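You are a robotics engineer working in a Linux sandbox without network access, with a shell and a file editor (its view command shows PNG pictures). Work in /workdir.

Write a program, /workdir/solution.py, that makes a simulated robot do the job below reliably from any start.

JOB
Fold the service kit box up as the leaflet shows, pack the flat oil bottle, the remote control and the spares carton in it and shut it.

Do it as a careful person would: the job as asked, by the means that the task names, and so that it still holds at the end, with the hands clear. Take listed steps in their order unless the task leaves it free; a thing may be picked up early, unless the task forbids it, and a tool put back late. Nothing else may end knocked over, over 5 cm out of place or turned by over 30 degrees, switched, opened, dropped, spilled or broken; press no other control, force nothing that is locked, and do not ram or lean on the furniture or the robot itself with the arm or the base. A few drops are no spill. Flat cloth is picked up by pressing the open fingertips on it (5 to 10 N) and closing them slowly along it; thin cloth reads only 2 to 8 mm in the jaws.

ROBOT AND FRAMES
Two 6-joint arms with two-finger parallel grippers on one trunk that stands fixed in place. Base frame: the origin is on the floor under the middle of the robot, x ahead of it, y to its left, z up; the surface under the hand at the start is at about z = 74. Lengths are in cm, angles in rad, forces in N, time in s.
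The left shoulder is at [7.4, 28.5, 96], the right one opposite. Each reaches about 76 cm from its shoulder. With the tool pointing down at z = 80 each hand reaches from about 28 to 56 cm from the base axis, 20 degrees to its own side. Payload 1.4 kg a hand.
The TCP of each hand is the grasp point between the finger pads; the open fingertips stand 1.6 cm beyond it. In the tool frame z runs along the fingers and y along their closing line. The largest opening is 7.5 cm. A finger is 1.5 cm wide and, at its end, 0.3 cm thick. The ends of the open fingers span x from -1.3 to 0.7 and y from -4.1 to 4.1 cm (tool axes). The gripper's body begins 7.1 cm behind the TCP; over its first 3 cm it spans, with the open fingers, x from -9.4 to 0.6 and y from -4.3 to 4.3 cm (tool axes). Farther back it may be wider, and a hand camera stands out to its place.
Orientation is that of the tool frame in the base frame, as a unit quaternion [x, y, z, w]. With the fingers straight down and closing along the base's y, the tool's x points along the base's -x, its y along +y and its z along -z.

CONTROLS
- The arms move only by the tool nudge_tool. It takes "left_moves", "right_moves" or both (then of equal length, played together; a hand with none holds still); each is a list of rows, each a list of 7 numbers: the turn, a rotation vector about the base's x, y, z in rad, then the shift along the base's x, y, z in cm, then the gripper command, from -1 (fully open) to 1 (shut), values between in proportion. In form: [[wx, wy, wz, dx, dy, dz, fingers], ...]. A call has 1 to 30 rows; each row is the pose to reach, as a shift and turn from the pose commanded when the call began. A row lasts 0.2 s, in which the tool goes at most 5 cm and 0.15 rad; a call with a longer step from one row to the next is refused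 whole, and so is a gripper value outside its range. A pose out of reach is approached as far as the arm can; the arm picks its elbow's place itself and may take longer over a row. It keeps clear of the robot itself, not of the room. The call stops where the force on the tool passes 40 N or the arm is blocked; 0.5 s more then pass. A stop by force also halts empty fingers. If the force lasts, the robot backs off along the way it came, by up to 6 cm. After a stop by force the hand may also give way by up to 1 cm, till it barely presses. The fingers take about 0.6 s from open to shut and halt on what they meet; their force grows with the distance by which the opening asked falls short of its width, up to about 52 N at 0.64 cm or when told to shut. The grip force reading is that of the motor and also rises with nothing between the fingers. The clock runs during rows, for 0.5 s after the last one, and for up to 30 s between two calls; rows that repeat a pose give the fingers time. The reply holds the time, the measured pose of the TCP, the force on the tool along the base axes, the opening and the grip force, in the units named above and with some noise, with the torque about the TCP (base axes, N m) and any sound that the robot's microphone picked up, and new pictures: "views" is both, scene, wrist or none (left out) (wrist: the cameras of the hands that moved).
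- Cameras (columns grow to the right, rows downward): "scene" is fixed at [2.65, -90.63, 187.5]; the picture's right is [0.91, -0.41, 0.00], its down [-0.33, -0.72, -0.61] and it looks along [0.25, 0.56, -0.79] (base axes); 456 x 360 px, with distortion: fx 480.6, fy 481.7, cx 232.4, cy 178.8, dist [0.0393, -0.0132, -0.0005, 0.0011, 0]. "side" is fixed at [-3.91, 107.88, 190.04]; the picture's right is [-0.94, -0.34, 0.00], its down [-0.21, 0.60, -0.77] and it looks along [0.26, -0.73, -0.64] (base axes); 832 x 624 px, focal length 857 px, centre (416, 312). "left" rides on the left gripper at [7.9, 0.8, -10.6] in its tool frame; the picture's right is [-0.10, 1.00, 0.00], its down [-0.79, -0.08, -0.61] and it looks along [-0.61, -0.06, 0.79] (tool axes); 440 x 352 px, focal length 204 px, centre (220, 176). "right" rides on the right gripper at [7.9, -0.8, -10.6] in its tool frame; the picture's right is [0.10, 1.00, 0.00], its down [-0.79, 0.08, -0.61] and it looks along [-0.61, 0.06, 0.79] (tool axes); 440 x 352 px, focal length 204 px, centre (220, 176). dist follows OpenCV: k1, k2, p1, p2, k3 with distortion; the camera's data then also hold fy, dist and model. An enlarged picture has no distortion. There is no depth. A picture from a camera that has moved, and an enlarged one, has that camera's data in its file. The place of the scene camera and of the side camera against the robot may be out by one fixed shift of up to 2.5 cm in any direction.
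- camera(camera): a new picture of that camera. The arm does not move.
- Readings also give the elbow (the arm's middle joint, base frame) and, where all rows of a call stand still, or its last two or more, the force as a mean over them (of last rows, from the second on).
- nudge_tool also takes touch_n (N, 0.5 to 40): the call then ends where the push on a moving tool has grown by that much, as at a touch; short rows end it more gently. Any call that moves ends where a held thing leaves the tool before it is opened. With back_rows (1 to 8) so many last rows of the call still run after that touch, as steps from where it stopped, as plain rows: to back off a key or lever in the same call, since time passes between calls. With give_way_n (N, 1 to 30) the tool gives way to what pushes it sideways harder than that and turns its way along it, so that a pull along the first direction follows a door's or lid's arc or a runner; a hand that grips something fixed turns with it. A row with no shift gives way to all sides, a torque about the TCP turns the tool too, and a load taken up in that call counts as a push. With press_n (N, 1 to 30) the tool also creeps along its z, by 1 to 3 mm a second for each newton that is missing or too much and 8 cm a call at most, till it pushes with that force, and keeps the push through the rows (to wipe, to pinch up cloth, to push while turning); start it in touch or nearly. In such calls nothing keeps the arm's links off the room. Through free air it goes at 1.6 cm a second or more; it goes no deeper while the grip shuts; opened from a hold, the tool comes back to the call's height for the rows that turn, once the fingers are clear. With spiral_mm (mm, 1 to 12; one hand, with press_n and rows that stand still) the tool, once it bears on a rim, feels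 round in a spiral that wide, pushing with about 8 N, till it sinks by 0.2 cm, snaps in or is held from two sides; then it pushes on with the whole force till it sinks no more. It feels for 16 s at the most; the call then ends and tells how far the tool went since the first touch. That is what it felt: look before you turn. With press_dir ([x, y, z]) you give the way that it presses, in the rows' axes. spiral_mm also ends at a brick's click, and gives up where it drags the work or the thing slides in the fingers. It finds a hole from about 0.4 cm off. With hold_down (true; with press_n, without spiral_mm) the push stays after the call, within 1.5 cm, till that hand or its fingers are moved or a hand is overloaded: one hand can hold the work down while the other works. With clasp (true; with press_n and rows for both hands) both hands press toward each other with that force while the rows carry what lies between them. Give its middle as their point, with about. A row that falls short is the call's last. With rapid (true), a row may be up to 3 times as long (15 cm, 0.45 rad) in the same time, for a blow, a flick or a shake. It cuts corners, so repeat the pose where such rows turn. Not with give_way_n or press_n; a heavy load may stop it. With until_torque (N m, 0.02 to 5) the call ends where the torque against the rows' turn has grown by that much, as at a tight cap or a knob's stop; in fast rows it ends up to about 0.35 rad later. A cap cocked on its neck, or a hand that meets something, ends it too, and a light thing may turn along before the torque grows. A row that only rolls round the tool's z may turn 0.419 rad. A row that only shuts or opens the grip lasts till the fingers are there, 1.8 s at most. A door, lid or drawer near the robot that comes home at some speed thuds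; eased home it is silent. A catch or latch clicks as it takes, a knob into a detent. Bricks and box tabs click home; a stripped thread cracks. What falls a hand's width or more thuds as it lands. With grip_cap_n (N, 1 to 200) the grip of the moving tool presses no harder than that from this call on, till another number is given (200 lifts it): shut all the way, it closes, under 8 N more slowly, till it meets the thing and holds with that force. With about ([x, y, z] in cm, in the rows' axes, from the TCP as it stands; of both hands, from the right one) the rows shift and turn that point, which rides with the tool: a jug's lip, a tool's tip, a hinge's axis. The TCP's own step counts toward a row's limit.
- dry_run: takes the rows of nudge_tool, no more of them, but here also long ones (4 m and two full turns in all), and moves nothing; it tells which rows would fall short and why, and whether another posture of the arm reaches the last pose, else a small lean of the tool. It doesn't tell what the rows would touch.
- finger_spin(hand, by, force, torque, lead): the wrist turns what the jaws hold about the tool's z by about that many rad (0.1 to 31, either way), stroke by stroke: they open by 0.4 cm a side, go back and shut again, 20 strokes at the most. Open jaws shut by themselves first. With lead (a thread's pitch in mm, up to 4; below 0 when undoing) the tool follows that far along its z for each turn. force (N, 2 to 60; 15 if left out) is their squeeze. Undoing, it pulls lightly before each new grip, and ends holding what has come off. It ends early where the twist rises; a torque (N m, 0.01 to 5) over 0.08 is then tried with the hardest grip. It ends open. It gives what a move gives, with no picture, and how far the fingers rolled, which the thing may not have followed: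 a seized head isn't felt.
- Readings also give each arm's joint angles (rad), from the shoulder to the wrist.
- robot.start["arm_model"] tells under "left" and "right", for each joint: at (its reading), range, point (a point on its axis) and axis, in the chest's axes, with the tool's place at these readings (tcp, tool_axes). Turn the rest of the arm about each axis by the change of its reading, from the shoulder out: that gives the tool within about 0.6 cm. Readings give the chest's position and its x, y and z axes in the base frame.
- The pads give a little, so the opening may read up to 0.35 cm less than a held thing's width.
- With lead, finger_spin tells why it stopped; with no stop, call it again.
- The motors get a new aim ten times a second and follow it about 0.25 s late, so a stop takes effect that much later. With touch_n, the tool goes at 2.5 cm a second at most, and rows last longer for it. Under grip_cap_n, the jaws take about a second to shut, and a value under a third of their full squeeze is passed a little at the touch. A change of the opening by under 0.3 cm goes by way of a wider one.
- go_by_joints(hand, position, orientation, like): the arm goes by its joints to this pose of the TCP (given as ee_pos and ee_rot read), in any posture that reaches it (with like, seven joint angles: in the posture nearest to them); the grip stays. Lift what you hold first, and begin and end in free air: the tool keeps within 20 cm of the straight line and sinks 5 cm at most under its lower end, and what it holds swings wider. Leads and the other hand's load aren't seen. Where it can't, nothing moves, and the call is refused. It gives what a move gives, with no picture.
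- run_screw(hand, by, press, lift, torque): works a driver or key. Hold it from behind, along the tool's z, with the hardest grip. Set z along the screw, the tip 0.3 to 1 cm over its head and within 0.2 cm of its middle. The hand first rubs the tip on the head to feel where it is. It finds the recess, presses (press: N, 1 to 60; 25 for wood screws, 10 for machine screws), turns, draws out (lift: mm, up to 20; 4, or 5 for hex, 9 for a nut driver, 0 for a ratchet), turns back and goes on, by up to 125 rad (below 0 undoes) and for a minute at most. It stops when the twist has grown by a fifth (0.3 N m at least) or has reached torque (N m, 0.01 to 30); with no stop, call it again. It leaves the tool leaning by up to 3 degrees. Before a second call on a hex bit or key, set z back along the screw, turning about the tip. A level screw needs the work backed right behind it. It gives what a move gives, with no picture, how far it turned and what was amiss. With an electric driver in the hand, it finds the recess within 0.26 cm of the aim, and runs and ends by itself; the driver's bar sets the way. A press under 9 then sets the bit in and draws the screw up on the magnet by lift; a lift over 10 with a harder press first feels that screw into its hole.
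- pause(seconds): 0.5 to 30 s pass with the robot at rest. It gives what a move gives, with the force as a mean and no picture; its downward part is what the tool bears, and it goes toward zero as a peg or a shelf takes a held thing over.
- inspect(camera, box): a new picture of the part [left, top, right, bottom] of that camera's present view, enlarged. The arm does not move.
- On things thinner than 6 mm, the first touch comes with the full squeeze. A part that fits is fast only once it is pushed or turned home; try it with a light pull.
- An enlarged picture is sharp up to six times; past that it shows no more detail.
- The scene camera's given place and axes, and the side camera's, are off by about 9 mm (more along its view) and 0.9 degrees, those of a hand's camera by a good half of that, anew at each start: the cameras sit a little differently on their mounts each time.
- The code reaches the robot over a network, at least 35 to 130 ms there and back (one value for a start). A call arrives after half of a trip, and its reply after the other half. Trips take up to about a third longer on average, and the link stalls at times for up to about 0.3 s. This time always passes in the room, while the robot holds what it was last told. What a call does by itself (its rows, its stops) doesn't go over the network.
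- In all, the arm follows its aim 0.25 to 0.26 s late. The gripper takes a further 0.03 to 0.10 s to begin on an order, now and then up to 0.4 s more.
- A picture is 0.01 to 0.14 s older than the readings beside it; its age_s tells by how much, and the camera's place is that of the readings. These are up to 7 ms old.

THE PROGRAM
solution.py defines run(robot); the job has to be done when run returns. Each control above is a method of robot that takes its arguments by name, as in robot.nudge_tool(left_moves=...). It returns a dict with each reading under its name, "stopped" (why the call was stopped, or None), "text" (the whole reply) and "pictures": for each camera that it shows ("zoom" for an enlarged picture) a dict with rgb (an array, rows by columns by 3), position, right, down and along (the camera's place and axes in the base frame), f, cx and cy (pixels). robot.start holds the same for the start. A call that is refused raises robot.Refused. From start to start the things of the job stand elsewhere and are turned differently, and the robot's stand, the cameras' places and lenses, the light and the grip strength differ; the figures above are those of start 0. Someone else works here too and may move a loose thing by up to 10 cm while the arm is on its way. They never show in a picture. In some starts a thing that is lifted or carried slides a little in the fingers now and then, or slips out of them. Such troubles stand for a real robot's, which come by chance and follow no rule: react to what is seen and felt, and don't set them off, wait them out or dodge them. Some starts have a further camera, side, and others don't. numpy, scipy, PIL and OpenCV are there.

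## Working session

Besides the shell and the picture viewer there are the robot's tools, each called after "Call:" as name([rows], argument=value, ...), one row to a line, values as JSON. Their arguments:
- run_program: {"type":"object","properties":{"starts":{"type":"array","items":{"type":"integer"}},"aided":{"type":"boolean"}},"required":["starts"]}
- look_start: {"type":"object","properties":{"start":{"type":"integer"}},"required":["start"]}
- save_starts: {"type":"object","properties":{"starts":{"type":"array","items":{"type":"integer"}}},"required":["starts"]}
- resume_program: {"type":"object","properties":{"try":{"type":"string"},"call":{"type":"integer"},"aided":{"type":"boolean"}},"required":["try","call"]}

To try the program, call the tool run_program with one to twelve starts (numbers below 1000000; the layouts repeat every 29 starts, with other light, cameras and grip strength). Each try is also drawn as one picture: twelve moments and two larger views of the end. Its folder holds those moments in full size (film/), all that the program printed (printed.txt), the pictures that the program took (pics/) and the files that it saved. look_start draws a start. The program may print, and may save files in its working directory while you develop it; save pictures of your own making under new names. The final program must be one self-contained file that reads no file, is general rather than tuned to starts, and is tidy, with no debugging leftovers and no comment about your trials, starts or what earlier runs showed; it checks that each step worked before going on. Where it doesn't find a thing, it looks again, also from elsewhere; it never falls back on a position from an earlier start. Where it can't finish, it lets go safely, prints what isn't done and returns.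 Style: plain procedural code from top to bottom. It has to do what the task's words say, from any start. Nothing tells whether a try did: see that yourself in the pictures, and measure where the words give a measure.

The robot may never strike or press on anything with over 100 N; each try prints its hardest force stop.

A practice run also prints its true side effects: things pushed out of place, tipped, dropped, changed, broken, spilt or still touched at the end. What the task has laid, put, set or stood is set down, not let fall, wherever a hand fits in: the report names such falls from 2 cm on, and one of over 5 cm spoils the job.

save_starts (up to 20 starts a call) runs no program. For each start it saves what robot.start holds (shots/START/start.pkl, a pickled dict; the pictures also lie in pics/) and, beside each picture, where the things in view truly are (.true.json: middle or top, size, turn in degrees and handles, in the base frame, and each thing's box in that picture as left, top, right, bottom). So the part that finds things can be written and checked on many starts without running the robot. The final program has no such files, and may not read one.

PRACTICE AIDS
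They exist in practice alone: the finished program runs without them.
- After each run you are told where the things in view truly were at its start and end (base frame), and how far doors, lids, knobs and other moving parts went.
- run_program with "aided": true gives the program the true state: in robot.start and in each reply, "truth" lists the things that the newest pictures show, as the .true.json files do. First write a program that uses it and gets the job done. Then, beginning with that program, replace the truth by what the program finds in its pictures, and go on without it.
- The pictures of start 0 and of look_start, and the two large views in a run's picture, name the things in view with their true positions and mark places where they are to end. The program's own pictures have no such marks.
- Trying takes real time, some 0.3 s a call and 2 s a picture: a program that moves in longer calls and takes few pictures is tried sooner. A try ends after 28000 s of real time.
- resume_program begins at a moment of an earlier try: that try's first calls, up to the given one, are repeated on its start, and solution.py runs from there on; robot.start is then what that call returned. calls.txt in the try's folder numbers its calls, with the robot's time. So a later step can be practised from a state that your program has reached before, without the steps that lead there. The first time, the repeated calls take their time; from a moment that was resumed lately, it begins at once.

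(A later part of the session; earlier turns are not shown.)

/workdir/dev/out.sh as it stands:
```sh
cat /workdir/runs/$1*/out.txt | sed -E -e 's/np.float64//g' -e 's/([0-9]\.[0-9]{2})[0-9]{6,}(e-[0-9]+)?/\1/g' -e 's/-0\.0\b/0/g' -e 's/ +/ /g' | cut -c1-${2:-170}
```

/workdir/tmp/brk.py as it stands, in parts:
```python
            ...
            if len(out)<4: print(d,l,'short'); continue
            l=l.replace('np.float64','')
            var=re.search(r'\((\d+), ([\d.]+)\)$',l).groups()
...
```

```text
truly, parts that move: service kit box left lid wing turns from 90 (shut) to 0 (open) degrees: 0 at the start, 0 to 0.1 on the way, 0.1 at the end; service kit box lid flap turns from 90 (shut) to 0 (open) degrees: 0 at the start, 0 to 0.5 on the way, 0.4 at the end; service kit box lid turns from 90 (shut) to 0 (open) degrees: -0 at the start, -0.1 to -0 on the way, -0 at the end; service kit box left back ear turns from 90 (shut) to 0 (open) degrees: 0 at the start, 0 to 0.2 on the way, 0.2 at the end; service kit box back wall turns from 90 (shut) to 0 (open) degrees: -0 at the start, -0 to 0.2 on the way, 0 at the end; service kit box right lid wing turns from 90 (shut) to 0 (open) degrees: 0 at the start, 0 to 0.5 on the way, 0.4 at the end; service kit box left side turns from 90 (shut) to 0 (open) degrees: 0 at the start, 0 to 16.6 on the way, 16.5 at the end; service kit box right back ear turns from 90 (shut) to 0 (open) degrees: 0 at the start, 0 to 0.2 on the way, 0.2 at the end
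Trying again, because the left hand did not get through.
Trying again, because the left hand did not get through.
Trying again, because the left hand did not get through.
Trying again, because the left hand did not get through.
Trying again, because the left hand did not get through.
Trying again, because the left hand did not get through.
Trying again, because the left hand did not get through.
Stopped because fold panel side- did not work. Not done: folding the box, packing it, shutting it.

start 22: the program ran to its end; ended at 1513 s after 602 calls; force stops 1, the hardest at 40 N; side effects: none; picture: runs/063_start22/film.png
truly, at the start (base frame, cm): service kit box middle [41.1, 8.3, 74.1], turned -173.0 degrees; flat oil bottle middle [66.3, -25.1, 75.0], turned -105.0 degrees; service kit box inside top [41.1, 8.1, 74.3], turned -173.0 degrees; remote control middle [48.2, -31.6, 74.8], turned 36.0 degrees; spares carton middle [39.1, 35.6, 75.0], turned 65.0 degrees; service kit box right lid wing middle [32.1, -13.9, 74.1], turned to 0.0 degrees (shut 90.0, open 0.0); service kit box right back ear middle [29.9, -3.6, 74.1], turned to 0.0 degrees (shut 90.0, open 0.0); service kit box right front ear middle [27.4, 17.5, 74.1], turned to -0.0 degrees (shut 90.0, open 0.0); service kit box right side middle [28.6, 6.8, 74.1], turned to 0.0 degrees (shut 90.0, open 0.0); service kit box lid middle [43.5, -12.2, 74.1], turned to 0.0 degrees (shut 90.0, open 0.0); service kit box front wall middle [39.9, 18.8, 74.1], turned to -0.0 degrees (shut 90.0, open 0.0); service kit box wall top middle [39.5, 21.5, 74.1], turned to -0.0 degrees (shut 90.0, open 0.0); service kit box back wall middle [42.3, -2.2, 74.1], turned to -0.0 degrees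 (shut 90.0, open 0.0); service kit box inner wall middle [39.2, 24.2, 74.1], turned to 0.0 degrees (shut 90.0, open 0.0); service kit box lid flap middle [44.7, -21.7, 74.1], turned to 0.0 degrees (shut 90.0, open 0.0); service kit box left lid wing middle [55.0, -11.2, 74.1], turned to 0.0 degrees (shut 90.0, open 0.0)
truly, at the end (base frame, cm): service kit box middle [37.5, 10.6, 74.1], turned -176.0 degrees; flat oil bottle middle [43.3, 10.4, 75.3], turned 4.0 degrees; service kit box inside top [37.5, 10.4, 74.3], turned -176.0 degrees; remote control middle [31.5, 9.6, 75.1], turned -177.0 degrees; spares carton middle [37.8, 8.1, 75.3], turned 4.0 degrees; service kit box wall top middle [36.9, 18.4, 79.0], turned to 81.2 degrees (shut 90.0, open 0.0); red lead middle [31.0, 51.7, 74.3]; service kit box front wall middle [36.8, 18.8, 76.6], turned to 89.5 degrees (shut 90.0, open 0.0); service kit box inner wall middle [36.9, 18.1, 76.7], turned to 97.8 degrees (shut 90.0, open 0.0); service kit box lid flap middle [36.9, 17.7, 76.9], turned to 88.3 degrees (shut 90.0, open 0.0); service kit box right front ear middle [29.6, 17.9, 76.6], turned to 89.6 degrees (shut 90.0, open 0.0); service kit box left front ear middle [44.1, 19.0, 76.6], turned to 89.6 degrees (shut 90.0, open 0.0); service kit box lid middle [37.5, 10.0, 78.9], turned to 91.6 degrees (shut 90.0, open 0.0); brown lead middle [40.0, 61.2, 74.3]; red plug middle [33.4, 62.3, 74.6], turned 0.0 degrees; red plug middle [28.6, 62.3, 74.6], turned 0.0 degrees
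truly, parts that move: service kit box right lid wing turns from 90 (shut) to 0 (open) degrees: 0 at the start, 0 to 155.1 on the way, 92.3 at the end; service kit box right back ear turns from 90 (shut) to 0 (open) degrees: 0 at the start, -27.9 to 150 on the way, 89.5 at the end; service kit box right front ear turns from 90 (shut) to 0 (open) degrees: -0 at the start, -28 to 150.9 on the way, 89.6 at the end; service kit box right side turns from 90 (shut) to 0 (open) degrees: 0 at the start, 0 to 146.8 on the way, 89.4 at the end; service kit box lid turns from 90 (shut) to 0 (open) degrees: 0 at the start, -0.4 to 91.6 on the way, 91.6 at the end; service kit box front wall turns from 90 (shut) to 0 (open) degrees: -0 at the start, -0.2 to 90.6 on the way, 89.5 at the end; service kit box wall top turns from 90 (shut) to 0 (open) degrees: -0 at the start, -0 to 97.7 on the way, 81.2 at the end; service kit box back wall turns from 90 (shut) to 0 (open) degrees: -0 at the start, -1.4 to 90.5 on the way, 88.7 at the end
The box is folded, packed and shut.

start 24: the program ran to its end; ended at 495 s after 211 calls; force stops 0; side effects: none; picture: runs/063_start24/film.png
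truly, at the start (base frame, cm): service kit box middle [46.2, -6.3, 74.1], turned -14.0 degrees; flat oil bottle middle [50.8, -44.7, 75.0], turned -162.0 degrees; service kit box inside top [46.3, -6.1, 74.3], turned -14.0 degrees; remote control middle [49.3, -32.3, 74.8], turned -111.0 degrees; spares carton middle [52.9, 37.3, 75.0], turned 112.0 degrees; service kit box left back ear middle [36.5, 6.9, 74.1], turned to 0.0 degrees (shut 90.0, open 0.0); service kit box left side middle [34.0, -3.3, 74.1], turned to 0.0 degrees (shut 90.0, open 0.0); service kit box left lid wing middle [39.9, 16.8, 74.1], turned to 0.0 degrees (shut 90.0, open 0.0); service kit box back wall middle [48.7, 4.0, 74.1], turned to -0.0 degrees (shut 90.0, open 0.0); service kit box lid middle [51.1, 13.8, 74.1], turned to 0.0 degrees (shut 90.0, open 0.0); service kit box left front ear middle [31.5, -13.7, 74.1], turned to -0.0 degrees (shut 90.0, open 0.0); service kit box lid flap middle [53.3, 23.1, 74.1], turned to 0.0 degrees (shut 90.0, open 0.0); service kit box front wall middle [43.7, -16.5, 74.1], turned to -0.0 degrees (shut 90.0, open 0.0); service kit box wall top middle [43.1, -19.2, 74.1], turned to -0.0 degrees (shut 90.0, open 0.0); service kit box right back ear middle [60.9, 1.0, 74.1], turned to 0.0 degrees (shut 90.0, open 0.0); service kit box right lid wing middle [62.4, 11.4, 74.1], turned to 0.0 degrees (shut 90.0, open 0.0)
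truly, at the end (base frame, cm): service kit box middle [39.4, -6.7, 74.2], turned -3.0 degrees; flat oil bottle middle [50.8, -44.7, 75.0], turned -162.0 degrees; service kit box inside top [39.4, -6.5, 74.3], turned -3.0 degrees; remote control middle [49.3, -32.3, 74.8], turned -111.0 degrees; spares carton middle [52.9, 37.3, 75.0], turned 112.0 degrees; service kit box lid flap middle [41.2, 23.5, 74.2], turned to 0.2 degrees (shut 90.0, open 0.0); service kit box inner wall middle [38.5, -22.7, 74.2], turned to 0.0 degrees (shut 90.0, open 0.0); service kit box wall top middle [38.6, -20.0, 74.2], turned to 0.0 degrees (shut 90.0, open 0.0); service kit box front wall middle [38.8, -17.3, 74.2], turned to 0.1 degrees (shut 90.0, open 0.0); service kit box left front ear middle [27.9, -16.7, 76.5], turned to -13.1 degrees (shut 90.0, open 0.0); service kit box lid middle [40.6, 13.9, 74.1], turned to 0.0 degrees (shut 90.0, open 0.0); service kit box right front ear middle [51.3, -18.1, 74.2], turned to 0.8 degrees (shut 90.0, open 0.0); service kit box left lid wing middle [29.1, 14.9, 74.2], turned to 0.2 degrees (shut 90.0, open 0.0); service kit box right lid wing middle [52.1, 13.5, 74.2], turned to 0.2 degrees (shut 90.0, open 0.0); service kit box left side middle [29.2, -6.1, 76.6], turned to 87.0 degrees (shut 90.0, open 0.0); red lead middle [36.0, 46.7, 74.3]
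truly, parts that move: service kit box left back ear turns from 90 (shut) to 0 (open) degrees: 0 at the start, -28 to 0.1 on the way, -13.1 at the end; service kit box left side turns from 90 (shut) to 0 (open) degrees: 0 at the start, 0 to 146.8 on the way, 87 at the end; service kit box left lid wing turns from 90 (shut) to 0 (open) degrees: 0 at the start, 0 to 0.3 on the way, 0.2 at the end; service kit box back wall turns from 90 (shut) to 0 (open) degrees: -0 at the start, -0.1 to 0.3 on the way, -0 at the end; service kit box lid turns from 90 (shut) to 0 (open) degrees: 0 at the start, -0.1 to 0.1 on the way, 0 at the end; service kit box left front ear turns from 90 (shut) to 0 (open) degrees: -0 at the start, -28.1 to -0 on the way, -13.1 at the end; service kit box lid flap turns from 90 (shut) to 0 (open) degrees: 0 at the start, 0 to 0.2 on the way, 0.2 at the end; service kit box front wall turns from 90 (shut) to 0 (open) degrees: -0 at the start, -0 to 0.1 on the way, 0.1 at the end
Trying again, because the fingers did not come down on the card.
Trying again, because the right hand cannot reach [ 53.6 -11.   74. ].
Trying again, because the right hand cannot reach [ 53.5 -11.   74. ].
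Stopped because fold panel side+ did not work. Not done: folding the box, packing it, shutting it.

start 26: the program ran to its end; ended at 1990 s after 818 calls; force stops 0; side effects: none; picture: runs/063_start26/film.png
truly, at the start (base frame, cm): service kit box middle [52.7, 5.4, 74.1], turned 33.0 degrees; flat oil bottle middle [48.0, -24.1, 75.0], turned 152.0 degrees; service kit box inside top [52.6, 5.6, 74.3], turned 33.0 degrees; remote control middle [60.8, -22.4, 74.8], turned 107.0 degrees; spares carton middle [71.5, 45.0, 75.0], turned 120.0 degrees; service kit box left lid wing middle [31.7, 16.7, 74.1], turned to 0.0 degrees (shut 90.0, open 0.0); service kit box lid middle [41.5, 22.7, 74.1], turned to -0.0 degrees (shut 90.0, open 0.0); service kit box lid flap middle [36.3, 30.8, 74.1], turned to 0.0 degrees (shut 90.0, open 0.0); service kit box left back ear middle [36.5, 7.4, 74.1], turned to 0.0 degrees (shut 90.0, open 0.0); service kit box back wall middle [47.0, 14.3, 74.1], turned to -0.0 degrees (shut 90.0, open 0.0); service kit box right lid wing middle [51.0, 29.3, 74.1], turned to 0.0 degrees (shut 90.0, open 0.0); service kit box left side middle [42.2, -1.4, 74.1], turned to 0.0 degrees (shut 90.0, open 0.0); service kit box right back ear middle [57.5, 21.1, 74.1], turned to 0.0 degrees (shut 90.0, open 0.0); iron flywheel middle [55.5, -74.5, 75.2], turned -65.0 degrees; service kit box right side middle [63.3, 12.3, 74.1], turned to 0.0 degrees (shut 90.0, open 0.0); service kit box left front ear middle [48.1, -10.4, 74.1], turned to -0.0 degrees (shut 90.0, open 0.0)
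truly, at the end (base frame, cm): service kit box middle [42.5, -3.9, 74.1], turned 0.0 degrees; flat oil bottle middle [36.8, -4.2, 75.3], turned -179.0 degrees; service kit box inside top [42.5, -3.7, 74.3], turned 0.0 degrees; remote control middle [48.4, -4.1, 75.1], turned -179.0 degrees; spares carton middle [42.4, -0.4, 75.3], turned 0.0 degrees; red lead middle [41.0, 56.7, 74.3]; service kit box wall top middle [42.6, -11.7, 79.0], turned to 79.4 degrees (shut 90.0, open 0.0); service kit box left front ear middle [35.3, -11.8, 76.6], turned to 89.6 degrees (shut 90.0, open 0.0); service kit box front wall middle [42.6, -12.1, 76.6], turned to 89.5 degrees (shut 90.0, open 0.0); service kit box inner wall middle [42.6, -11.4, 76.7], turned to 99.6 degrees (shut 90.0, open 0.0); service kit box lid flap middle [42.6, -11.0, 76.9], turned to 88.6 degrees (shut 90.0, open 0.0); service kit box right front ear middle [49.8, -11.7, 76.6], turned to 89.6 degrees (shut 90.0, open 0.0); service kit box left lid wing middle [33.0, -3.7, 77.1], turned to 96.1 degrees (shut 90.0, open 0.0); service kit box left side middle [32.3, -3.9, 76.6], turned to 89.3 degrees (shut 90.0, open 0.0); red plug middle [38.6, 67.3, 74.6], turned 0.0 degrees; service kit box lid middle [42.5, -3.3, 78.9], turned to 91.3 degrees (shut 90.0, open 0.0)
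truly, parts that move: service kit box left lid wing turns from 90 (shut) to 0 (open) degrees: 0 at the start, 0 to 160.6 on the way, 96.1 at the end; service kit box lid turns from 90 (shut) to 0 (open) degrees: -0 at the start, -0.7 to 91.3 on the way, 91.3 at the end; service kit box lid flap turns from 90 (shut) to 0 (open) degrees: 0 at the start, 0 to 118.4 on the way, 88.6 at the end; service kit box left back ear turns from 90 (shut) to 0 (open) degrees: 0 at the start, -47.1 to 160.6 on the way, 93.7 at the end; service kit box back wall turns from 90 (shut) to 0 (open) degrees: -0 at the start, -0.9 to 90.6 on the way, 88.9 at the end; service kit box right lid wing turns from 90 (shut) to 0 (open) degrees: 0 at the start, -0.3 to 150.3 on the way, 89.1 at the end; service kit box left side turns from 90 (shut) to 0 (open) degrees: 0 at the start, 0 to 151.6 on the way, 89.3 at the end; service kit box right back ear turns from 90 (shut) to 0 (open) degrees: 0 at the start, -32.7 to 149.8 on the way, 89.5 at the end
Trying again, because the left hand lost its touch.
Trying again, because the spares carton is not where it was.
The box is folded, packed and shut.
```

```bash
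cd /workdir; for n in 0 4 5 7 9 11 13 19 21 22 24 26; do echo "== $n"; grep -E "TROUBLE|STOP|WRONG|NONE|TILT|Error|route|fly|layout|place" runs/063_start$n/out.txt | sed -E -e 's/np.float64//g' -e 's/ +/ /g' | cut -c1-190 | head -14; done
```

```text
== 0
[16] layout 0 gauge [ 1.42 -0.79 -0.02] [74.08] agree [0.93 0.82 0.89 0.9 0.88 0.95 0.92 0.91 0.94 0.84]
[18] place [38. 9. 3.14] edge 24.5 far 64.5
[307] STOP stopped in row 3 (left hand): the held thing left the tool; the commanded pose is now the measured one
[310] STOP stopped in row 2 (left hand): the held thing left the tool; the commanded pose is now the measured one
[348] STOP stopped in row 2 (right hand): the force on the tool passed its limit at 40 N (the readings are from after the
[361] SEEN t=906 [0.76 0.71] [38.7 7.83 3.17] err [-0.21 -0.13 -0. ] ear+=90/80 wing+=7/6 WRONG ear+
[379] SEEN t=943 [0.77 0.72] [39.24 7.84 3.19] err [-0.17 -0.21 0.01] ear+=90/80 wing+=24/21 WRONG ear+
[391] SEEN t=969 [0.76 0.72] [37.94 8.45 3.13] err [-0.18 -0.13 0. ] ear+=90/80 WRONG ear+
[418] SEEN t=1038 [0.64 0.71] [37.91 8.39 3.16] err [-0.11 -0.19 -0. ] ear+=90/81 wing+=94/95 WRONG ear+
[432] SEEN t=1068 [0.65 0.7 ] [37.71 8.42 3.16] err [-0.11 -0.16 -0.01] ear+=90/80 wing-=13/12 WRONG ear+
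[460] SEEN t=1138 [0.56 0.61] [37.83 8.32 3.15] err [-0.09 -0.16 -0. ] ear+=90/81 wing-=90/90 WRONG ear+
[493] SEEN t=1216 [0.55 0.62] [37.83 8.25 3.15] err [-0.19 -0.33 -0. ] flap=61/60 ear+=90/79 WRONG ear+
[507] SEEN t=1267 [0.61 0.62] [37.97 8.35 3.16] err [-0.14 -0.13 -0. ] back=22/21 lid=0/1 ear+=90/81 WRONG ear+
[555] SEEN t=1373 [0.57 0.58] [38.1 8.33 3.16] err [-0.12 -0.24 -0. ] ear-=90/81 WRONG ear-
== 4
[16] layout 4 gauge [0.55 0.15 0. ] [74.] agree [0.94 0.9 0.94 0.94 0.91 0.95 0.94 0.91 0.89 0.87]
[18] place [42. -9. -0.] edge 34.0 far 78.5
[555] SEEN t=1421 [0.07 0.1 ] [ 23.06 -16.18 -0.59] err [-3.52 -5.78 2.51] TILT 163 back=22/14
[558] SEEN t=1430 [0.15 0. 0.22 0. ] [96.21 21.37 -1.17] err [69.63 31.77 1.93] TILT 163 
[561] SEEN t=1437 [0.17 0. 0.21 0. ] [95.12 20.79 -1.18] err [68.55 31.18 1.92] TILT 163 
[564] SEEN t=1444 [0.22 0. 0.21 0. ] [94.09 20.69 -1.19] err [67.51 31.09 1.91] TILT 163 
[564] TROUBLE the box is not to be made out
[570] SEEN t=1457 [0.01 0.1 ] [ 23.35 -15.43 -0.56] err [-3.22 -5.04 2.53] TILT 163 
[573] SEEN t=1466 [0.18 0. 0.2 0. ] [93.83 19.86 -1.15] err [67.25 30.26 1.94] TILT 163 
[576] SEEN t=1473 [0.18 0. 0.18 0. ] [93.81 20.26 -1.17] err [67.13 30.66 1.93] TILT 163 
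[579] SEEN t=1480 [0.15 0. 0.23 0. ] [94.75 20.92 -1.18] err [68.08 31.31 1.92] TILT 163 
[579] STOPPED the box is not to be made out
== 5
[16] layout 5 gauge [ 0.29 -0.57 -0.03] [74.12] agree [0.94 0.9 0.93 0.93 0.86 0.95 0.86 0.92 0.83 0.89]
[16] item remote control None true [ 64.49 -44.9 -2.77] NONE
[19] item remote control None true [ 64.49 -44.9 -2.77] NONE
[26] place [41. -9. -0.] edge 29.0 far 73.0
[86] fly left [-1.4 0.08 -3.2 ]
[258] STOPPED stand up side- did not work
== 7
[16] layout 7 gauge [0.57 0.8 0.02] [73.95] agree [0.95 0.91 0.93 0.93 0.92 0.95 0.83 0.89 0.92 0.85]
[18] place [38. -9. -0.] edge 24.0 far 62.0
[309] STOP stopped in row 3 (right hand): the held thing left the tool; the commanded pose is now the measured one
[390] TROUBLE the left hand lost its touch
[557] SEEN t=1382 [0.58 0.57] [38.09 -8.97 -0.08] err [-0.12 0. -0. ] ear-=90/80 WRONG ear-
[603] STOP stopped in row 2 (right hand): the held thing left the tool; the commanded pose is now the measured one
== 9
[16] layout 9 gauge [ 0.01 -0.04 -0. ] [73.98] agree [0.94 0.87 0.91 0.93 0.91 0.94 0.93 0.91 0.94 0.95]
[18] place [38. -7. -0.] edge 19.0 far 57.0
[267] STOP stopped in row 3 (right hand): the held thing left the tool; the commanded pose is now the measured one
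[268] STOP stopped in row 3 (right hand): the held thing left the tool; the commanded pose is now the measured one
[271] STOP stopped in row 2 (right hand): the held thing left the tool; the commanded pose is now the measured one
== 11
[16] layout 11 gauge [0.46 0.54 0.01] [73.95] agree [0.87 0.92 0.88 0.94 0.79 0.9 0.67 0.88 0.82 0.75]
[18] place [36. -9. -0.] edge 18.5 far 53.0
[78] TROUBLE the left hand lost its touch
[318] STOP stopped in row 3 (right hand): the held thing left the tool; the commanded pose is now the measured one
[382] TROUBLE the left hand lost its touch
[438] STOP stopped in row 3 (left hand): the force on the tool passed its limit at 40 N (the readings are from after the 
[589] STOP stopped in row 3 (right hand): the held thing left the tool; the commanded pose is now the measured one
== 13
[16] layout 13 gauge [0.25 0.34 0.01] [74.] agree [0.95 0.82 0.89 0.95 0.93 0.6 0.53 0.62 0.56 0.58]
[18] place [40.5 -7. 0. ] edge 28.5 far 70.0
[67] fly left [-4.26 -0.65 0.13]
[241] STOPPED stand up side- did not work
== 19
[16] layout 19 gauge [ 0.93 -0.08 0. ] [73.99] agree [0.91 0.55 0.9 0.92 0.89 0.93 0.89 0.89 0.91 0.9 ]
[18] place [38. 9. 3.14] edge 24.5 far 64.0
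[322] STOP stopped in row 3 (left hand): the held thing left the tool; the commanded pose is now the measured one
[323] STOP stopped in row 3 (left hand): the held thing left the tool; the commanded pose is now the measured one
[326] STOP stopped in row 2 (left hand): the held thing left the tool; the commanded pose is now the measured one
[550] item spares carton [57.95 30.4 2.06] err [-0.47 0.99 -1.12] WRONG
[550] TROUBLE the spares carton is out of reach
[557] SEEN t=1434 [0.61 0.61] [37.95 8.3 3.17] err [ 0.02 -0.01 -0. ] ear-=90/80 WRONG ear-
[572] SEEN t=1473 [0.62 0.6 ] [37.95 8.27 3.17] err [-0.08 -0.04 -0. ] ear-=90/80 WRONG ear-
[599] STOP stopped in row 2 (left hand): the held thing left the tool; the commanded pose is now the measured one
[614] SEEN t=1576 [0.93 0.96] [38.08 8.23 3.18] err [ 0.06 -0.08 -0. ] back=87/86 lid=93/95 flap=86/93 ear+=90/80 WRONG ear+
== 21
[16] layout 21 gauge [-0.37 -0.41 -0.02] [73.92] agree [0.93 0.9 0.91 0.91 0.91 0.95 0.82 0.93 0.93 0.94]
[18] place [ 42. -11. 0.] edge 33.5 far 71.0
[69] fly left [1.59 2.92 0.84]
[70] TROUBLE the left hand did not get through
[82] fly left [2.08 3.05 0.78]
[83] TROUBLE the left hand did not get through
[95] fly left [2.27 3.31 0.83]
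[96] TROUBLE the left hand did not get through
[108] fly left [1.76 2.75 0.71]
[109] TROUBLE the left hand did not get through
[121] fly left [2.06 3.19 0.88]
[122] TROUBLE the left hand did not get through
[134] fly left [1.9 3.02 0.78]
[135] TROUBLE the left hand did not get through
== 22
[16] layout 22 gauge [ 0.17 -0.57 -0.01] [74.07] agree [0.95 0.88 0.93 0.93 0.91 0.94 0.93 0.88 0.93 0.91]
[18] place [38. 9. 3.14] edge 24.0 far 65.5
[344] STOP stopped in row 3 (left hand): the held thing left the tool; the commanded pose is now the measured one
[347] STOP stopped in row 2 (left hand): the held thing left the tool; the commanded pose is now the measured one
[349] STOP stopped in row 2 (left hand): the held thing left the tool; the commanded pose is now the measured one
[351] STOP stopped in row 2 (left hand): the held thing left the tool; the commanded pose is now the measured one
[377] STOP stopped in row 4 (left hand): the force on the tool passed its limit at 40 N (the readings are from after the 
[463] SEEN t=1161 [0.58 0.6 ] [37.92 9.17 3.19] err [ 0.23 -0.01 0.01] ear+=90/80 wing-=92/93 WRONG ear+
[476] SEEN t=1192 [0.6 0.59] [37.75 10.35 3.19] err [0.15 0.08 0. ] flap=22/21 ear+=90/80 WRONG ear+
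[563] SEEN t=1411 [0.66 0.61] [37.68 10.13 3.19] err [ 0.07 -0.05 0. ] ear+=90/80 WRONG ear+
== 24
[16] layout 24 gauge [2.39 1.21 0.03] [73.99] agree [0.95 0.92 0.92 0.94 0.93 0.94 0.89 0.9 0.94 0.93]
[18] place [42. -5. -0.] edge 30.5 far 72.0
[69] fly left [ 0.56 0.14 -1.63]
[157] TROUBLE the fingers did not come down on the card
[163] STOP stopped in row 11 (right hand): the arm was blocked; the commanded pose is now the measured one
[163] fly right [0. 0. 0.]
[187] TROUBLE the right hand cannot reach [ 53.6 -11. 74. ]
[200] TROUBLE the right hand cannot reach [ 53.5 -11. 74. ]
[207] STOPPED fold panel side+ did not work
== 26
[16] layout 26 gauge [ 1.55 -1.5 -0.03] [74.08] agree [0.94 0.82 0.77 0.94 0.92 0.96 0.93 0.9 0.91 0.91]
[18] place [42. -5. 0.] edge 34.5 far 71.0
[415] STOP stopped in row 2 (right hand): the held thing left the tool; the commanded pose is now the measured one
[435] STOP stopped in row 3 (right hand): the held thing left the tool; the commanded pose is now the measured one
[436] STOP stopped in row 2 (right hand): the held thing left the tool; the commanded pose is now the measured one
[437] STOP stopped in row 4 (right hand): the held thing left the tool; the commanded pose is now the measured one
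[438] STOP stopped in row 3 (right hand): the held thing left the tool; the commanded pose is now the measured one
[467] STOP stopped in row 3 (right hand): the held thing left the tool; the commanded pose is now the measured one
[495] SEEN t=1206 [0.73 0.76] [42.08 -5.39 0. ] err [-0.03 -0.1 0. ] ear-=90/80 WRONG ear-
[509] SEEN t=1235 [0.74 0.76] [42.26 -5.34 -0. ] err [-0.04 -0.05 0. ] wing+=6/7 ear-=90/80 WRONG ear-
[525] TROUBLE the left hand lost its touch
[546] SEEN t=1317 [0.74 0.77] [42.17 -5.41 0.01] err [-0.14 -0.12 0. ] ear-=90/80 WRONG ear-
[574] SEEN t=1387 [0.65 0.65] [42.59 -5.18 0.04] err [-0.02 -0.07 0. ] ear+=90/80 wing+=89/90 ear-=90/79 WRONG ear+ ear-
[586] SEEN t=1414 [0.65 0.62] [46.41 -4.91 -0. ] err [-0. -0. -0.] ear-=90/79 WRONG ear-
```

```bash
cd /workdir; for n in 21 5 9 26; do stat -c '%y %n' runs/063_start$n/{start.pkl,log.pkl,film.png} | cut -c12-19,36-; done; sh dev/out.sh 063_start4 175 | awk -F'[][]' '$2>=505 && $2<=556'
```

```text
22:19:32 runs/063_start21/start.pkl
22:29:19 runs/063_start21/log.pkl
00:00:00 runs/063_start21/film.png
22:18:39 runs/063_start5/start.pkl
22:37:21 runs/063_start5/log.pkl
00:00:00 runs/063_start5/film.png
22:19:36 runs/063_start9/start.pkl
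22:52:37 runs/063_start9/log.pkl
00:00:00 runs/063_start9/film.png
22:18:40 runs/063_start26/start.pkl
23:04:54 runs/063_start26/log.pkl
00:00:00 runs/063_start26/film.png
[505] SEEN t=1301 [0.65 0.59] [41.99 -9.41 0. ] err [-0.19 -0.15 -0. ] 
[505] draw remote control right (0.7, -1.2)
[507] item remote control [ 75.9 -20.15 1.72] err [-0.8 -0.67 -0.03] 
[508] item remote control [ 75.9 -20.3 1.76] err [-0.8 -0.82 0.01] 
[513] R 29.9,-11.7,2.0 miss -1.2,0.0,-1.6 tilt 37,6 w 0.0 40N f 0,0,-7 F -2,0,8 
[514] R 8.0,-14.6,2.0 miss -1.2,0.1,-1.5 tilt 36,7 w 0.0 39N f -2,-0,-7 F 5,1,2 back=20 box [39.1, -8.5, 74.1] -8.0 t0
[516] item remote control [ 76.65 -20.35 1.73] err [-0.05 -0.87 -0.01] 
[517] SEEN t=1329 [0.71 0.58] [39.63 -8.53 -0.14] err [-0.04 -0.17 0. ] 
[517] drag left ('side-', 0, 0, 0.0, -1)
[522] L -6.7,-1.4,2.2 miss 0.1,0.4,-0.1 tilt -0,0 w 0.22 29N f 0,0,0 F -2,3,-0 back=19 box [42.8, -9.1, 74.3] 0.0 t1
[529] SEEN t=1358 [0.63 0.57] [43.22 -9.32 0. ] err [-0.05 -0.06 0. ] 
[529] draw remote control right (0.7, 1.57)
[532] item remote control [ 76.05 -19.8 1.73] err [-0.65 -0.32 -0.01] 
[533] item remote control [ 76.35 -19.8 1.73] err [-0.35 -0.32 -0.01] 
[538] R 29.0,-11.3,2.0 miss -1.7,-0.4,-1.8 tilt 36,5 w 0.0 39N f 0,0,-7 F -4,-0,7 lid=-2 box [42.7, -9.4, 74.1] 0.0 t0
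[539] R 7.2,-14.3,2.0 miss -2.1,-0.3,-1.8 tilt 35,5 w 0.0 39N f -2,-0,-7 F 3,1,2 back=18
[541] item remote control [ 76.8 -19.95 1.73] err [ 0.1 -0.47 -0.01] 
[543] SEEN t=1394 [0.63 0.56] [43.17 -9.41 0. ] err [-0.1 -0.15 -0. ] 
[543] draw remote control right (0.7, -1.57)
[545] item remote control [ 76. -20.2 1.76] err [-0.7 -0.72 0.01] 
[546] item remote control [ 75.8 -20.3 1.73] err [-0.9 -0.82 -0.01] 
[551] R 28.6,-11.6,2.0 miss -1.4,-0.2,-1.6 tilt 36,6 w 0.0 40N f 0,0,-7 F -4,-1,7 
[552] R 6.8,-14.5,2.0 miss -1.9,-0.3,-1.7 tilt 36,6 w 0.0 40N f -2,-0,-7 F 4,1,2 back=22 lid=-1 box [29.0, -7.1, 61.6] -77.0 t79
[553] NOTE ('heard: thud, thud',)
[554] item remote control [ 76.8 -20.3 1.73] err [ 0.1 -0.82 -0.01] 
[555] SEEN t=1421 [0.07 0.1 ] [ 23.06 -16.18 -0.59] err [-3.52 -5.78 2.51] TILT 163 back=22/14
```

```bash
cd /workdir; sh dev/out.sh 063_start5 175 | awk -F'[][]' '($2>=36 && $2<=88) || ($2>=196 && $2<=226)'; echo; sh dev/out.sh 063_start13 175 | awk -F'[][]' '($2>=26 && $2<=70)'
```

```text
[36] SEEN t=126 [0.95 0.95] [41.24 -9.44 -0.04] err [-0.31 -0.07 0. ] 
[36] break side- right (0, 0, 1) 20 30
[43] R -9.1,0.0,0.3 miss 0.4,0.5,0.3 tilt 4,1 w 7.35 0N f 5,0,-20 F -4,0,22 
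[44] dip -3.4 R -9.0,0.0,0.3 miss 0.3,0.4,0.2 tilt 4,0 w 6.34 14N f 5,0,-20 F -6,0,21 
[45] R -8.3,0.0,0.3 miss 0.3,0,-0.2 tilt -30,0 w 4.81 4N f 5,0,-20 F -4,-0,18 side-=37 box [41.9, -8.9, 74.1] -1.0 t0
[48] R -8.3,0.0,7.3 miss 0,0.1,0.0 tilt -10,0 w 7.47 0N f 0,0,0 F -0,-0,-1 side-=18 box [42.1, -8.9, 74.1] -1.0 t0
[50] SEEN t=157 [0.95 0.95] [42.24 -9.33 -0.04] err [-0.21 0.06 -0. ] side-=18/15
[50] slide left (0, 21, 0, -0.25)
[50] slide right (0, -2, 0, 0.25)
[54] L -1.2,21.1,0.3 miss 0,0.0,0.0 tilt -6,-13 w 0.0 39N f -4,0,-8 F 6,0,9 box [41.3, -8.7, 74.1] 0.0 t0
[54] R -0.6,-1.9,0.3 miss -0.6,0.2,0.2 tilt -8,13 w 0.0 38N f -4,1,-8 F 2,-0,6 
[55] L -2.0,21.3,0.3 miss 0.0,0.0,0 tilt -6,-13 w 0.0 39N f -4,1,-8 F 5,-1,8 box [40.7, -8.6, 74.1] 0.0 t0
[55] R -1.2,-1.7,0.3 miss -0.5,0.2,0.2 tilt -8,13 w 0.0 38N f -3,1,-8 F 4,0,7 
[56] L -2.0,21.3,0.3 miss 0.0,0.0,0 tilt -6,-13 w 0.0 39N f -4,1,-8 F 6,-0,7 
[56] R -1.2,-1.7,0.3 miss -0.5,0.2,0.1 tilt -8,13 w 0.0 38N f -3,1,-8 F 2,-1,7 
[57] L -2.0,21.3,0.3 miss 0,0.1,0 tilt -6,-13 w 0.0 40N f -4,1,-8 F 4,0,8 
[57] R -1.2,-1.7,0.3 miss -0.5,0.1,0.1 tilt -8,13 w 0.0 38N f -2,0,-8 F 2,-1,7 
[58] L -2.0,21.3,0.3 miss 0,0.1,0 tilt -6,-13 w 0.0 40N f -4,1,-8 F 4,0,7 
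[58] R -1.2,-1.7,0.3 miss -0.4,0.1,0.1 tilt -8,13 w 0.0 38N f -2,0,-8 F 3,-0,9 
[61] SEEN t=181 [0.95 0.95] [40.85 -9.08 -0.03] err [-0.2 -0.03 -0. ] 
[61] push side- left (0, -0.2, 0.3, -1) hold (5.5, -3.0, -0.23, 0.17)
[64] R 5.5,-3.0,0.3 miss 0.1,0.1,0.1 tilt -13,9 w 0.0 38N f 0,0,-22 F 1,-0,25 
[69] L -15.8,0.0,0.0 miss -0.1,0.6,-0.4 tilt 11,-16 w 6.47 0N f 0,0,-3 F -1,1,3 
[70] L -14.8,0.0,0.2 miss 0.7,0.1,0.1 tilt 13,-17 w 6.51 2N f 5,-0,0 F -6,2,1 side-=19
[71] L -13.3,0.0,2.0 miss 0.5,0.2,0.1 tilt 12,-17 w 6.54 4N f 8,0,-0 F -7,0,-1 side-=48
[72] L -12.6,0.0,2.7 miss 0.4,0.2,-0.1 tilt 12,-17 w 6.52 2N f 7,0,-1 F -6,1,1 side-=58
[73] L -11.4,0.0,3.3 miss 0.8,0.1,0.2 tilt 13,-17 w 6.51 2N f 5,-0,-0 F -5,0,-1 side-=77
[74] NOTE ('left hand out of reach, approached as far as the arm can: row 2 (row 2: the arm would meet the other arm; short by 0.4 cm and 0.017 rad)',)
[74] L -10.1,0.0,3.5 miss -0.5,0.2,-0.1 tilt 12,-17 w 6.51 2N f 4,-0,-0 F -6,2,0 side-=78
[75] NOTE ('left hand out of reach, approached as far as the arm can: row 1 (row 1: the arm would meet the other arm; short by 0.9 cm and 0.017 rad)',)
[75] L -9.0,0.0,3.5 miss -1.6,0.1,-0.1 tilt 13,-17 w 6.51 2N f 5,-0,-1 F -5,3,3 
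[76] L -8.2,0.0,3.3 miss -2.2,0.1,-0.3 tilt 11,-17 w 6.52 3N f 6,-0,-3 F -7,2,1 side-=80
[77] L -7.6,0.0,3.0 miss -2.1,0.1,-0.2 tilt 12,-17 w 6.53 3N f 7,-0,-4 F -8,1,3 side-=94
[78] L -7.1,0.0,2.6 miss -1.2,0.2,-0.5 tilt 13,-17 w 6.52 3N f 8,-0,-5 F -8,3,5 side-=134
[79] L -7.1,0.0,2.6 miss -1.1,0.2,-0.5 tilt 13,-17 w 6.54 4N f 9,0,-5 F -9,2,3 side-=135 ear-=-1 rear-=-1
[80] L -7.0,0.0,2.5 miss -1.4,0.1,-0.3 tilt 13,-17 w 6.5 2N f 5,0,-6 F -6,2,6 
[81] L -6.8,0.0,2.3 miss -1.4,0.1,-0.1 tilt 13,-17 w 6.51 2N f 6,-0,-9 F -7,2,9 side-=136 ear-=-4 rear-=-4
[82] L -6.7,0.0,2.1 miss -1.4,0.0,0.0 tilt 13,-17 w 6.5 2N f 7,-0,-11 F -7,2,12 side-=139 ear-=-9 rear-=-9
[83] R 5.5,-3.0,0.3 miss 0.2,0.2,0.1 tilt -13,10 w 0.0 38N f 0,0,-22 F 1,-0,24 side-=141 ear-=-13 rear-=-13
[84] NOTE ('left hand out of reach, approached as far as the arm can: row 12 (row 12: the arm would meet the other arm; short by 0.5 cm and 0.0 rad)',)
[84] L -12.2,0.0,9.3 miss -1.3,0.1,-3.3 tilt 11,-17 w 6.47 0N f 0,0,0 F -0,0,-1 side-=84 ear-=-1 rear-=-1
[86] fly left [-1.4 0.08 -3.2 ]
[196] L -11.8,13.2,1.0 miss 0.4,-0.2,0.3 tilt -13,-31 w 0.0 38N f 1,-0,0 F -2,1,1 side-=71 rear-=8
[197] L -10.4,12.9,1.9 miss -0.1,0.1,-0.1 tilt -13,-30 w 0.0 38N f 1,-1,-0 F -2,2,-0 rear-=15
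[198] L -9.1,12.1,2.7 miss 0.2,0.1,0.0 tilt -12,-30 w 0.0 38N f 1,-1,0 F -2,3,1 side-=70 rear-=36
[199] L -8.1,10.6,3.6 miss 0.2,-0.1,0 tilt -12,-30 w 0.0 38N f 0,-2,-0 F -1,2,0 side-=69 rear-=60
[200] L -7.6,9.0,4.1 miss -0.4,0,0.0 tilt -14,-30 w 0.0 38N f -0,-1,-0 F -2,2,0 rear-=76
[201] L -7.4,7.6,4.1 miss -0.6,0,0.0 tilt -14,-30 w 0.0 38N f -0,-1,-0 F -2,2,-1 rear-=98
[202] L -7.7,6.4,4.1 miss -0.4,0,0.0 tilt -14,-30 w 0.0 38N f -0,-1,-1 F -1,1,0 rear-=120
[203] L -8.3,5.3,3.8 miss -0.3,0.2,-0.2 tilt -13,-30 w 0.0 39N f -0,-0,-1 F 1,0,1 rear-=137
[204] L -8.9,4.6,3.6 miss -0.3,0.2,-0.3 tilt -14,-30 w 0.0 38N f -0,-0,-1 F 2,0,-1 rear-=153
[205] L -8.9,4.6,3.6 miss -0.4,0.1,-0.3 tilt -14,-30 w 0.0 38N f 0,-0,-0 F 1,1,-0 
[207] L -7.6,8.9,10.1 miss -0.3,0.1,0.1 tilt -14,-30 w 0.0 38N f 0,0,0 F 0,0,-1 rear-=91
[210] SEEN t=574 [0.8 0.84] [40.57 -9.14 -0.04] err [-0.18 0.01 -0. ] rear-=91/91
[210] stand side+ right (0, 0.03, 0.15, -1)
[213] R 8.7,0,0.3 miss 0.0,0.1,0.3 tilt 2,9 w 5.03 0N f 0,0,-10 F -1,-0,12 
[214] R 8.7,0.0,0.3 miss 0.4,0.2,0.2 tilt 3,9 w 1.73 7N f 0,0,-10 F 3,1,10 side+=92 box [40.5, -8.7, 74.1] -1.0 t0
[216] R 8.7,0.0,8.3 miss 0,-0.1,-0.2 tilt 1,9 w 4.52 0N f 0,0,0 F -0,1,-1 side+=88 box [40.3, -8.7, 74.1] -1.0 t0
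[218] SEEN t=595 [0.79 0.82] [40.48 -9.12 -0.04] err [-0.17 0.02 0. ] side+=88/88
[218] stand side- right (0, 0.03, -0.15, 1)
[221] R -8.7,0.0,0.3 miss -0.1,0.1,0.4 tilt -2,9 w 4.99 0N f 0,0,-10 F -1,0,16 
[222] R -8.7,0.0,0.3 miss -0.6,0.1,0.3 tilt -3,8 w 1.71 0N f 0,0,-10 F -3,0,15 side-=86 box [40.1, -8.7, 74.1] -1.0 t0
[224] R -8.7,0.0,8.3 miss 0.1,0.2,0.1 tilt -2,9 w 4.51 0N f 0,0,0 F 0,0,-1 side-=84
[226] SEEN t=616 [0.69 0.79] [40.4 -9.1 -0.04] err [-0.05 0.03 0. ] side-=84/84
[226] stand side- left (0, 0.03, 0.0, -1)

[28] SEEN t=89 [0.94 0.95] [40.79 -7.92 0.04] err [-0.13 -0.05 0. ] 
[28] break side- right (0, 0, 1) 20 30
[34] R -9.1,0,0.3 miss 0.4,0.2,0.3 tilt 5,0 w 7.34 0N f 5,-0,-20 F -5,0,24 
[35] dip -3.4 R -9.0,0,0.3 miss 0.2,0.2,0.3 tilt 4,-0 w 6.47 15N f 5,-0,-20 F -8,0,22 side-=2 box [40.8, -8.2, 74.1] 2.0 t0
[36] R -8.3,0,0.3 miss 0.4,-0.1,0.0 tilt -29,-0 w 5.8 8N f 5,-0,-20 F -6,-1,20 side-=48
[39] R -8.3,0,7.3 miss 0.0,-0.3,0.3 tilt -10,-0 w 7.48 0N f 0,0,0 F -1,1,-1 side-=22
[41] SEEN t=119 [0.95 0.95] [40.83 -7.96 0.04] err [-0.19 -0.1 0. ] side-=22/18
[41] push side- left (0, -0.2, 0.3, -1) hold (5.5, -3.0, -0.24, 0.16)
[44] R 5.5,-3.0,0.3 miss 0.4,0.1,0.3 tilt -13,10 w 0.0 40N f 0,0,-22 F 1,-1,25 
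[50] L -15.8,0,0.0 miss 0,0.5,-0.6 tilt 11,-16 w 6.44 0N f 0,0,-3 F -1,0,4 
[51] L -14.8,0,0.2 miss 0.9,0.1,0.1 tilt 13,-17 w 6.5 2N f 5,0,0 F -5,3,1 side-=24
[52] L -12.9,0,2.0 miss 0.6,0.2,0.0 tilt 13,-17 w 6.5 3N f 8,0,-0 F -6,2,2 side-=53
[53] L -12.3,0,2.6 miss 0.9,0.3,0.1 tilt 13,-17 w 6.5 2N f 7,0,-1 F -5,1,-0 side-=67
[54] L -11.2,0.0,3.2 miss 0.6,0.1,-0.2 tilt 12,-18 w 6.5 2N f 4,-0,-1 F -5,0,1 side-=78
[55] NOTE ('left hand out of reach, approached as far as the arm can: row 1 (row 1: the arm would meet the other arm; short by 0.4 cm and 0.017 rad)',)
[55] L -9.9,0.0,3.5 miss -0.7,0.1,-0.5 tilt 13,-18 w 6.5 1N f 3,-0,1 F -4,1,0 
[56] NOTE ('left hand out of reach, approached as far as the arm can: row 1 (row 1: the arm would meet the other arm; short by 1.0 cm and 0.017 rad)',)
[56] L -8.8,0,3.5 miss -1.8,0.2,-0.5 tilt 13,-18 w 6.5 2N f 4,0,1 F -4,1,-0 
[57] NOTE ('left hand out of reach, approached as far as the arm can: row 2 (row 2: the arm would meet the other arm; short by 0.5 cm and 0.0 rad)',)
[57] L -8.0,0,3.3 miss -2.5,0.2,-0.3 tilt 12,-18 w 6.5 2N f 6,0,-1 F -6,3,1 side-=79
[58] NOTE ('left hand out of reach, approached as far as the arm can: row 1 (row 1: the arm would meet the other arm; short by 0.6 cm and 0.017 rad)',)
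[58] L -7.4,0,3.0 miss -3.0,0.1,0.1 tilt 12,-18 w 6.5 3N f 7,0,-2 F -6,2,1 side-=80
[59] L -6.9,0,2.6 miss -2.7,0.3,0.2 tilt 12,-18 w 6.5 3N f 9,-0,-5 F -7,2,4 side-=100
[60] L -6.9,0,2.6 miss -1.2,0.3,-0.3 tilt 15,-18 w 6.5 3N f 12,-1,-7 F -7,0,3 side-=134
[61] L -6.7,0.0,2.5 miss -1.8,0.1,0 tilt 14,-18 w 6.47 0N f 5,-0,-6 F -2,3,5 side-=129
[62] L -6.6,0,2.3 miss -1.7,0.1,-0.1 tilt 14,-18 w 6.47 0N f 6,0,-9 F -3,1,8 side-=135 ear-=-1 rear-=-1
[63] L -6.4,0,2.1 miss -1.8,0.1,0.1 tilt 14,-18 w 6.47 1N f 7,0,-11 F -4,1,10 side-=136 ear-=-4 rear-=-4
[64] R 5.5,-3.0,0.3 miss 0.5,0.1,0.3 tilt -12,10 w 0.0 41N f 0,0,-22 F 1,-1,25 side-=138 ear-=-7 rear-=-7
[65] L -11.9,0.0,9.3 miss -4.4,-0.4,-0.1 tilt 9,-18 w 6.44 0N f 0,0,0 F 0,1,-1 side-=82 ear-=-1 rear-=-1
[67] fly left [-4.26 -0.65 0.13]
[70] SEEN t=197 [0.81 0.94] [40.89 -8. 0.04] err [-0.13 -0.13 0. ] side-=82/83
[70] break side+ right (-5, 0.05, -1) 15 21
```

```bash
cd /workdir; sh dev/out.sh 063_start24 185 | awk -F'[][]' '($2>=72)' | grep -v -E "^\[[0-9]+\] [LR] .* w 0.0 " | head -70; grep -h -E "SEEN.*side" runs/063_start*/out.txt | grep -o -E "side[+-]=[0-9]+/[0-9]+" | sort | uniq -c | sort -k2 | awk '{printf "%s×%s ",$2,$1}'
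```

```text
[76] L -11.4,-1.0,2.2 miss -0.3,0.3,-0.2 tilt 0,0 w 0.23 28N f 0,0,0 F 1,-2,-1 side-=89 box [39.5, -6.2, 74.3] -2.0 t1
[83] SEEN t=229 [0.84 0.77] [41.74 -5.47 -0.01] err [-0.36 -0.01 -0. ] 
[83] break side+ right (-5, 0.15, -1) 15 21
[90] R 9.1,-5.0,0.3 miss 1.2,0.8,0.5 tilt 0,10 w 7.38 0N f -4,0,-15 F 6,1,21 side-=88 box [39.7, -6.5, 74.1] -2.0 t0
[91] dip -2.3 R 9.0,-5.0,0.3 miss 0.8,0.6,0.3 tilt -1,10 w 5.95 10N f -4,0,-15 F 2,-1,15 
[92] R 8.3,-5.0,0.3 miss 2.0,1.4,1.6 tilt 26,13 w 4.6 0N f -4,0,-15 F 1,-0,15 
[95] R 8.3,-5.0,7.3 miss 0.2,-0.2,-0.3 tilt 10,9 w 7.5 0N f 0,0,0 F 0,0,-1 side-=87
[97] SEEN t=260 [0.82 0.79] [41.72 -5.46 -0.01] err [-0.38 0. 0. ] side+=0/-0
[97] break side+ right (-5, 0.15, -1) 15 21
[104] R 9.1,-5.0,0.3 miss 1.3,0.8,0.4 tilt 0,11 w 7.38 0N f -4,0,-15 F 5,3,20 box [39.8, -6.5, 74.1] -2.0 t0
[105] dip -2.9 R 9.0,-5.0,0.3 miss 1.3,0.8,0.3 tilt -0,11 w 5.42 9N f -4,0,-15 F 2,-0,14 side+=1
[110] R 9.1,-5.0,0.3 miss -0.3,0,0.6 tilt -2,8 w 7.34 0N f -4,0,-15 F -5,-2,19 box [39.0, -6.5, 74.1] -3.0 t0
[111] dip -2.1 R 9.0,-5.0,0.3 miss -0.1,-0.1,0.2 tilt -2,8 w 6.55 11N f -4,0,-15 F 0,-1,16 side+=2 box [39.2, -6.5, 74.1] -3.0 t0
[112] R 8.3,-5.0,0.3 miss -0.5,0.1,0.5 tilt 21,9 w 4.88 0N f -4,0,-15 F -1,1,16 side+=0
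[115] R 8.3,-5.0,7.3 miss -0.1,-0.1,-0.2 tilt 10,9 w 7.5 0N f 0,0,0 F -1,0,-1 box [39.3, -6.5, 74.1] -3.0 t0
[117] SEEN t=301 [0.83 0.77] [41.3 -5.45 -0.03] err [-0.39 0.02 0. ] side+=0/0
[117] break side+ right (-5, 0.1, -1) 15 21
[124] R 9.1,-5.0,0.3 miss 0.8,0.5,-0.1 tilt -1,7 w 7.38 0N f -4,-0,-15 F 5,1,20 box [39.4, -6.5, 74.1] -3.0 t0
[125] dip -2.7 R 9.0,-5.0,0.3 miss 1.0,0.7,0.4 tilt -0,7 w 4.8 4N f -4,-0,-15 F 1,-1,17 box [39.4, -6.5, 74.2] -3.0 t0
[130] R 9.1,-5.0,0.3 miss -0.3,-0.2,0.9 tilt -2,5 w 7.34 0N f -4,-0,-15 F -2,1,22 ear+=1 box [39.7, -6.9, 74.2] -3.0 t0
[131] dip -1.9 R 9.0,-5.0,0.3 miss 0.5,-0.3,0.3 tilt -0,4 w 4.86 3N f -4,-0,-15 F -0,-2,15 box [39.5, -6.8, 74.2] -3.0 t0
[132] R 8.3,-5.0,0.3 miss 1.1,-0.1,0.6 tilt 24,6 w 4.62 0N f -4,-0,-15 F 1,-3,14 box [39.5, -6.8, 74.1] -3.0 t0
[135] R 8.3,-5.0,7.3 miss -0.2,-0.4,-0.3 tilt 9,5 w 7.5 0N f 0,0,0 F 0,1,-1 box [39.3, -6.7, 74.2] -3.0 t0
[137] SEEN t=342 [0.85 0.79] [41.35 -5.62 -0.03] err [-0.35 0.06 -0. ] side+=0/0
[137] break side+ right (-5, 0.1, -1) 15 21
[143] R 9.1,-5.0,0.3 miss 1.0,0.7,0.4 tilt -1,7 w 7.33 0N f -4,-0,-15 F 5,2,19 box [39.4, -6.7, 74.1] -3.0 t0
[144] dip -2.5 R 9.0,-5.0,0.3 miss 0.8,0.6,0.3 tilt -1,8 w 5.98 10N f -4,-0,-15 F 2,-1,15 side+=1
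[145] R 8.3,-5.0,0.3 miss 0.8,0.8,0.6 tilt 23,8 w 4.67 0N f -4,-0,-15 F 2,-1,14 side+=0
[148] R 8.3,-5.0,7.3 miss 0,0.0,-0.1 tilt 10,6 w 7.5 0N f 0,0,0 F -0,0,-1 box [39.3, -6.7, 74.2] -4.0 t0
[150] SEEN t=374 [0.86 0.79] [41.33 -5.64 -0.04] err [-0.37 0.03 -0. ] side+=0/-0
[150] break side+ right (-5, 0.1, -1) 15 21
[157] R 9.1,-5.0,0.3 miss -0.8,0.1,-1.3 tilt -5,5 w 7.42 0N f -4,0,-15 F 3,-0,15 box [39.3, -6.7, 74.1] -4.0 t0
[157] TROUBLE the fingers did not come down on the card
[163] STOP stopped in row 11 (right hand): the arm was blocked; the commanded pose is now the measured one
[163] fly right [0. 0. 0.]
[167] SEEN t=406 [0.84 0.79] [41.31 -5.58 -0.04] err [-0.39 0.09 -0. ] side+=0/0
[167] break side+ right (-5, 0.1, -1) 15 21
[174] R 9.1,-5.0,0.3 miss 0.9,0.6,0.1 tilt -1,7 w 7.42 0N f -4,-0,-15 F 5,1,18 box [39.5, -6.7, 74.1] -3.0 t0
[175] dip -3.1 R 9.0,-5.0,0.3 miss 1.1,0.7,0.3 tilt -0,8 w 6.05 11N f -4,-0,-15 F 2,-1,16 
[176] R 8.3,-5.0,0.3 miss 0.1,0.4,-0.1 tilt 22,7 w 4.64 0N f -4,-0,-15 F 2,-2,13 
[179] R 8.3,-5.0,7.3 miss 0.0,0,-0.4 tilt 10,6 w 7.5 0N f 0,0,0 F -1,-1,0 box [39.4, -6.7, 74.1] -3.0 t0
[181] SEEN t=439 [0.83 0.81] [41.5 -5.61 -0.03] err [-0.3 0.05 -0. ] side+=0/-0
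[181] break side+ right (-5, 0.1, -1) 15 21
[187] TROUBLE the right hand cannot reach [ 53.6 -11. 74. ]
[194] SEEN t=464 [0.82 0.79] [41.44 -5.65 -0.03] err [-0.36 0.02 0. ] side+=0/-0
[194] break side+ right (-5, 0.1, -1) 15 21
[200] TROUBLE the right hand cannot reach [ 53.5 -11. 74. ]
[207] SEEN t=489 [0.84 0.82] [41.45 -5.64 -0.03] err [-0.35 0.03 0. ] side+=0/-1
[207] STOPPED fold panel side+ did not work
[211] END 495.3
side+=0/0×4 side+=0/1×1 side+=11/12×2 side+=12/12×1 side+=19/16×1 side+=2/3×1 side+=21/18×1 side+=22/18×1 side+=4/5×1 side+=6/6×1 side+=74/75×2 side+=75/75×1 side+=75/76×1 side+=76/76×2 side+=76/77×1 side+=77/78×3 side+=78/78×2 side+=79/80×1 side+=8/9×1 side+=81/81×1 side+=83/83×2 side+=87/87×5 side+=88/87×1 side+=88/88×9 side+=88/89×1 side+=89/89×2 side+=9/9×2 side+=90/90×4 side-=1/1×1 side-=10/11×1 side-=13/13×1 side-=14/12×1 side-=14/15×1 side-=15/13×1 side-=16/15×4 side-=17/15×3 side-=17/16×1 side-=18/15×1 side-=18/17×2 side-=20/19×1 side-=21/19×1 side-=22/18×1 side-=4/4×1 side-=4/5×1 side-=6/6×1 side-=68/68×1 side-=70/71×1 side-=73/73×1 side-=76/76×1 side-=76/77×2 side-=77/77×2 side-=77/78×1 side-=78/79×2 side-=8/8×1 side-=81/82×1 side-=82/82×6 side-=82/83×1 side-=84/84×6 side-=84/85×1 side-=86/87×1 side-=87/87×2 side-=88/87×2 side-=88/88×8 side-=88/89×1 side-=89/89×1 side-=89/90×1 side-=90/90×2 
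```

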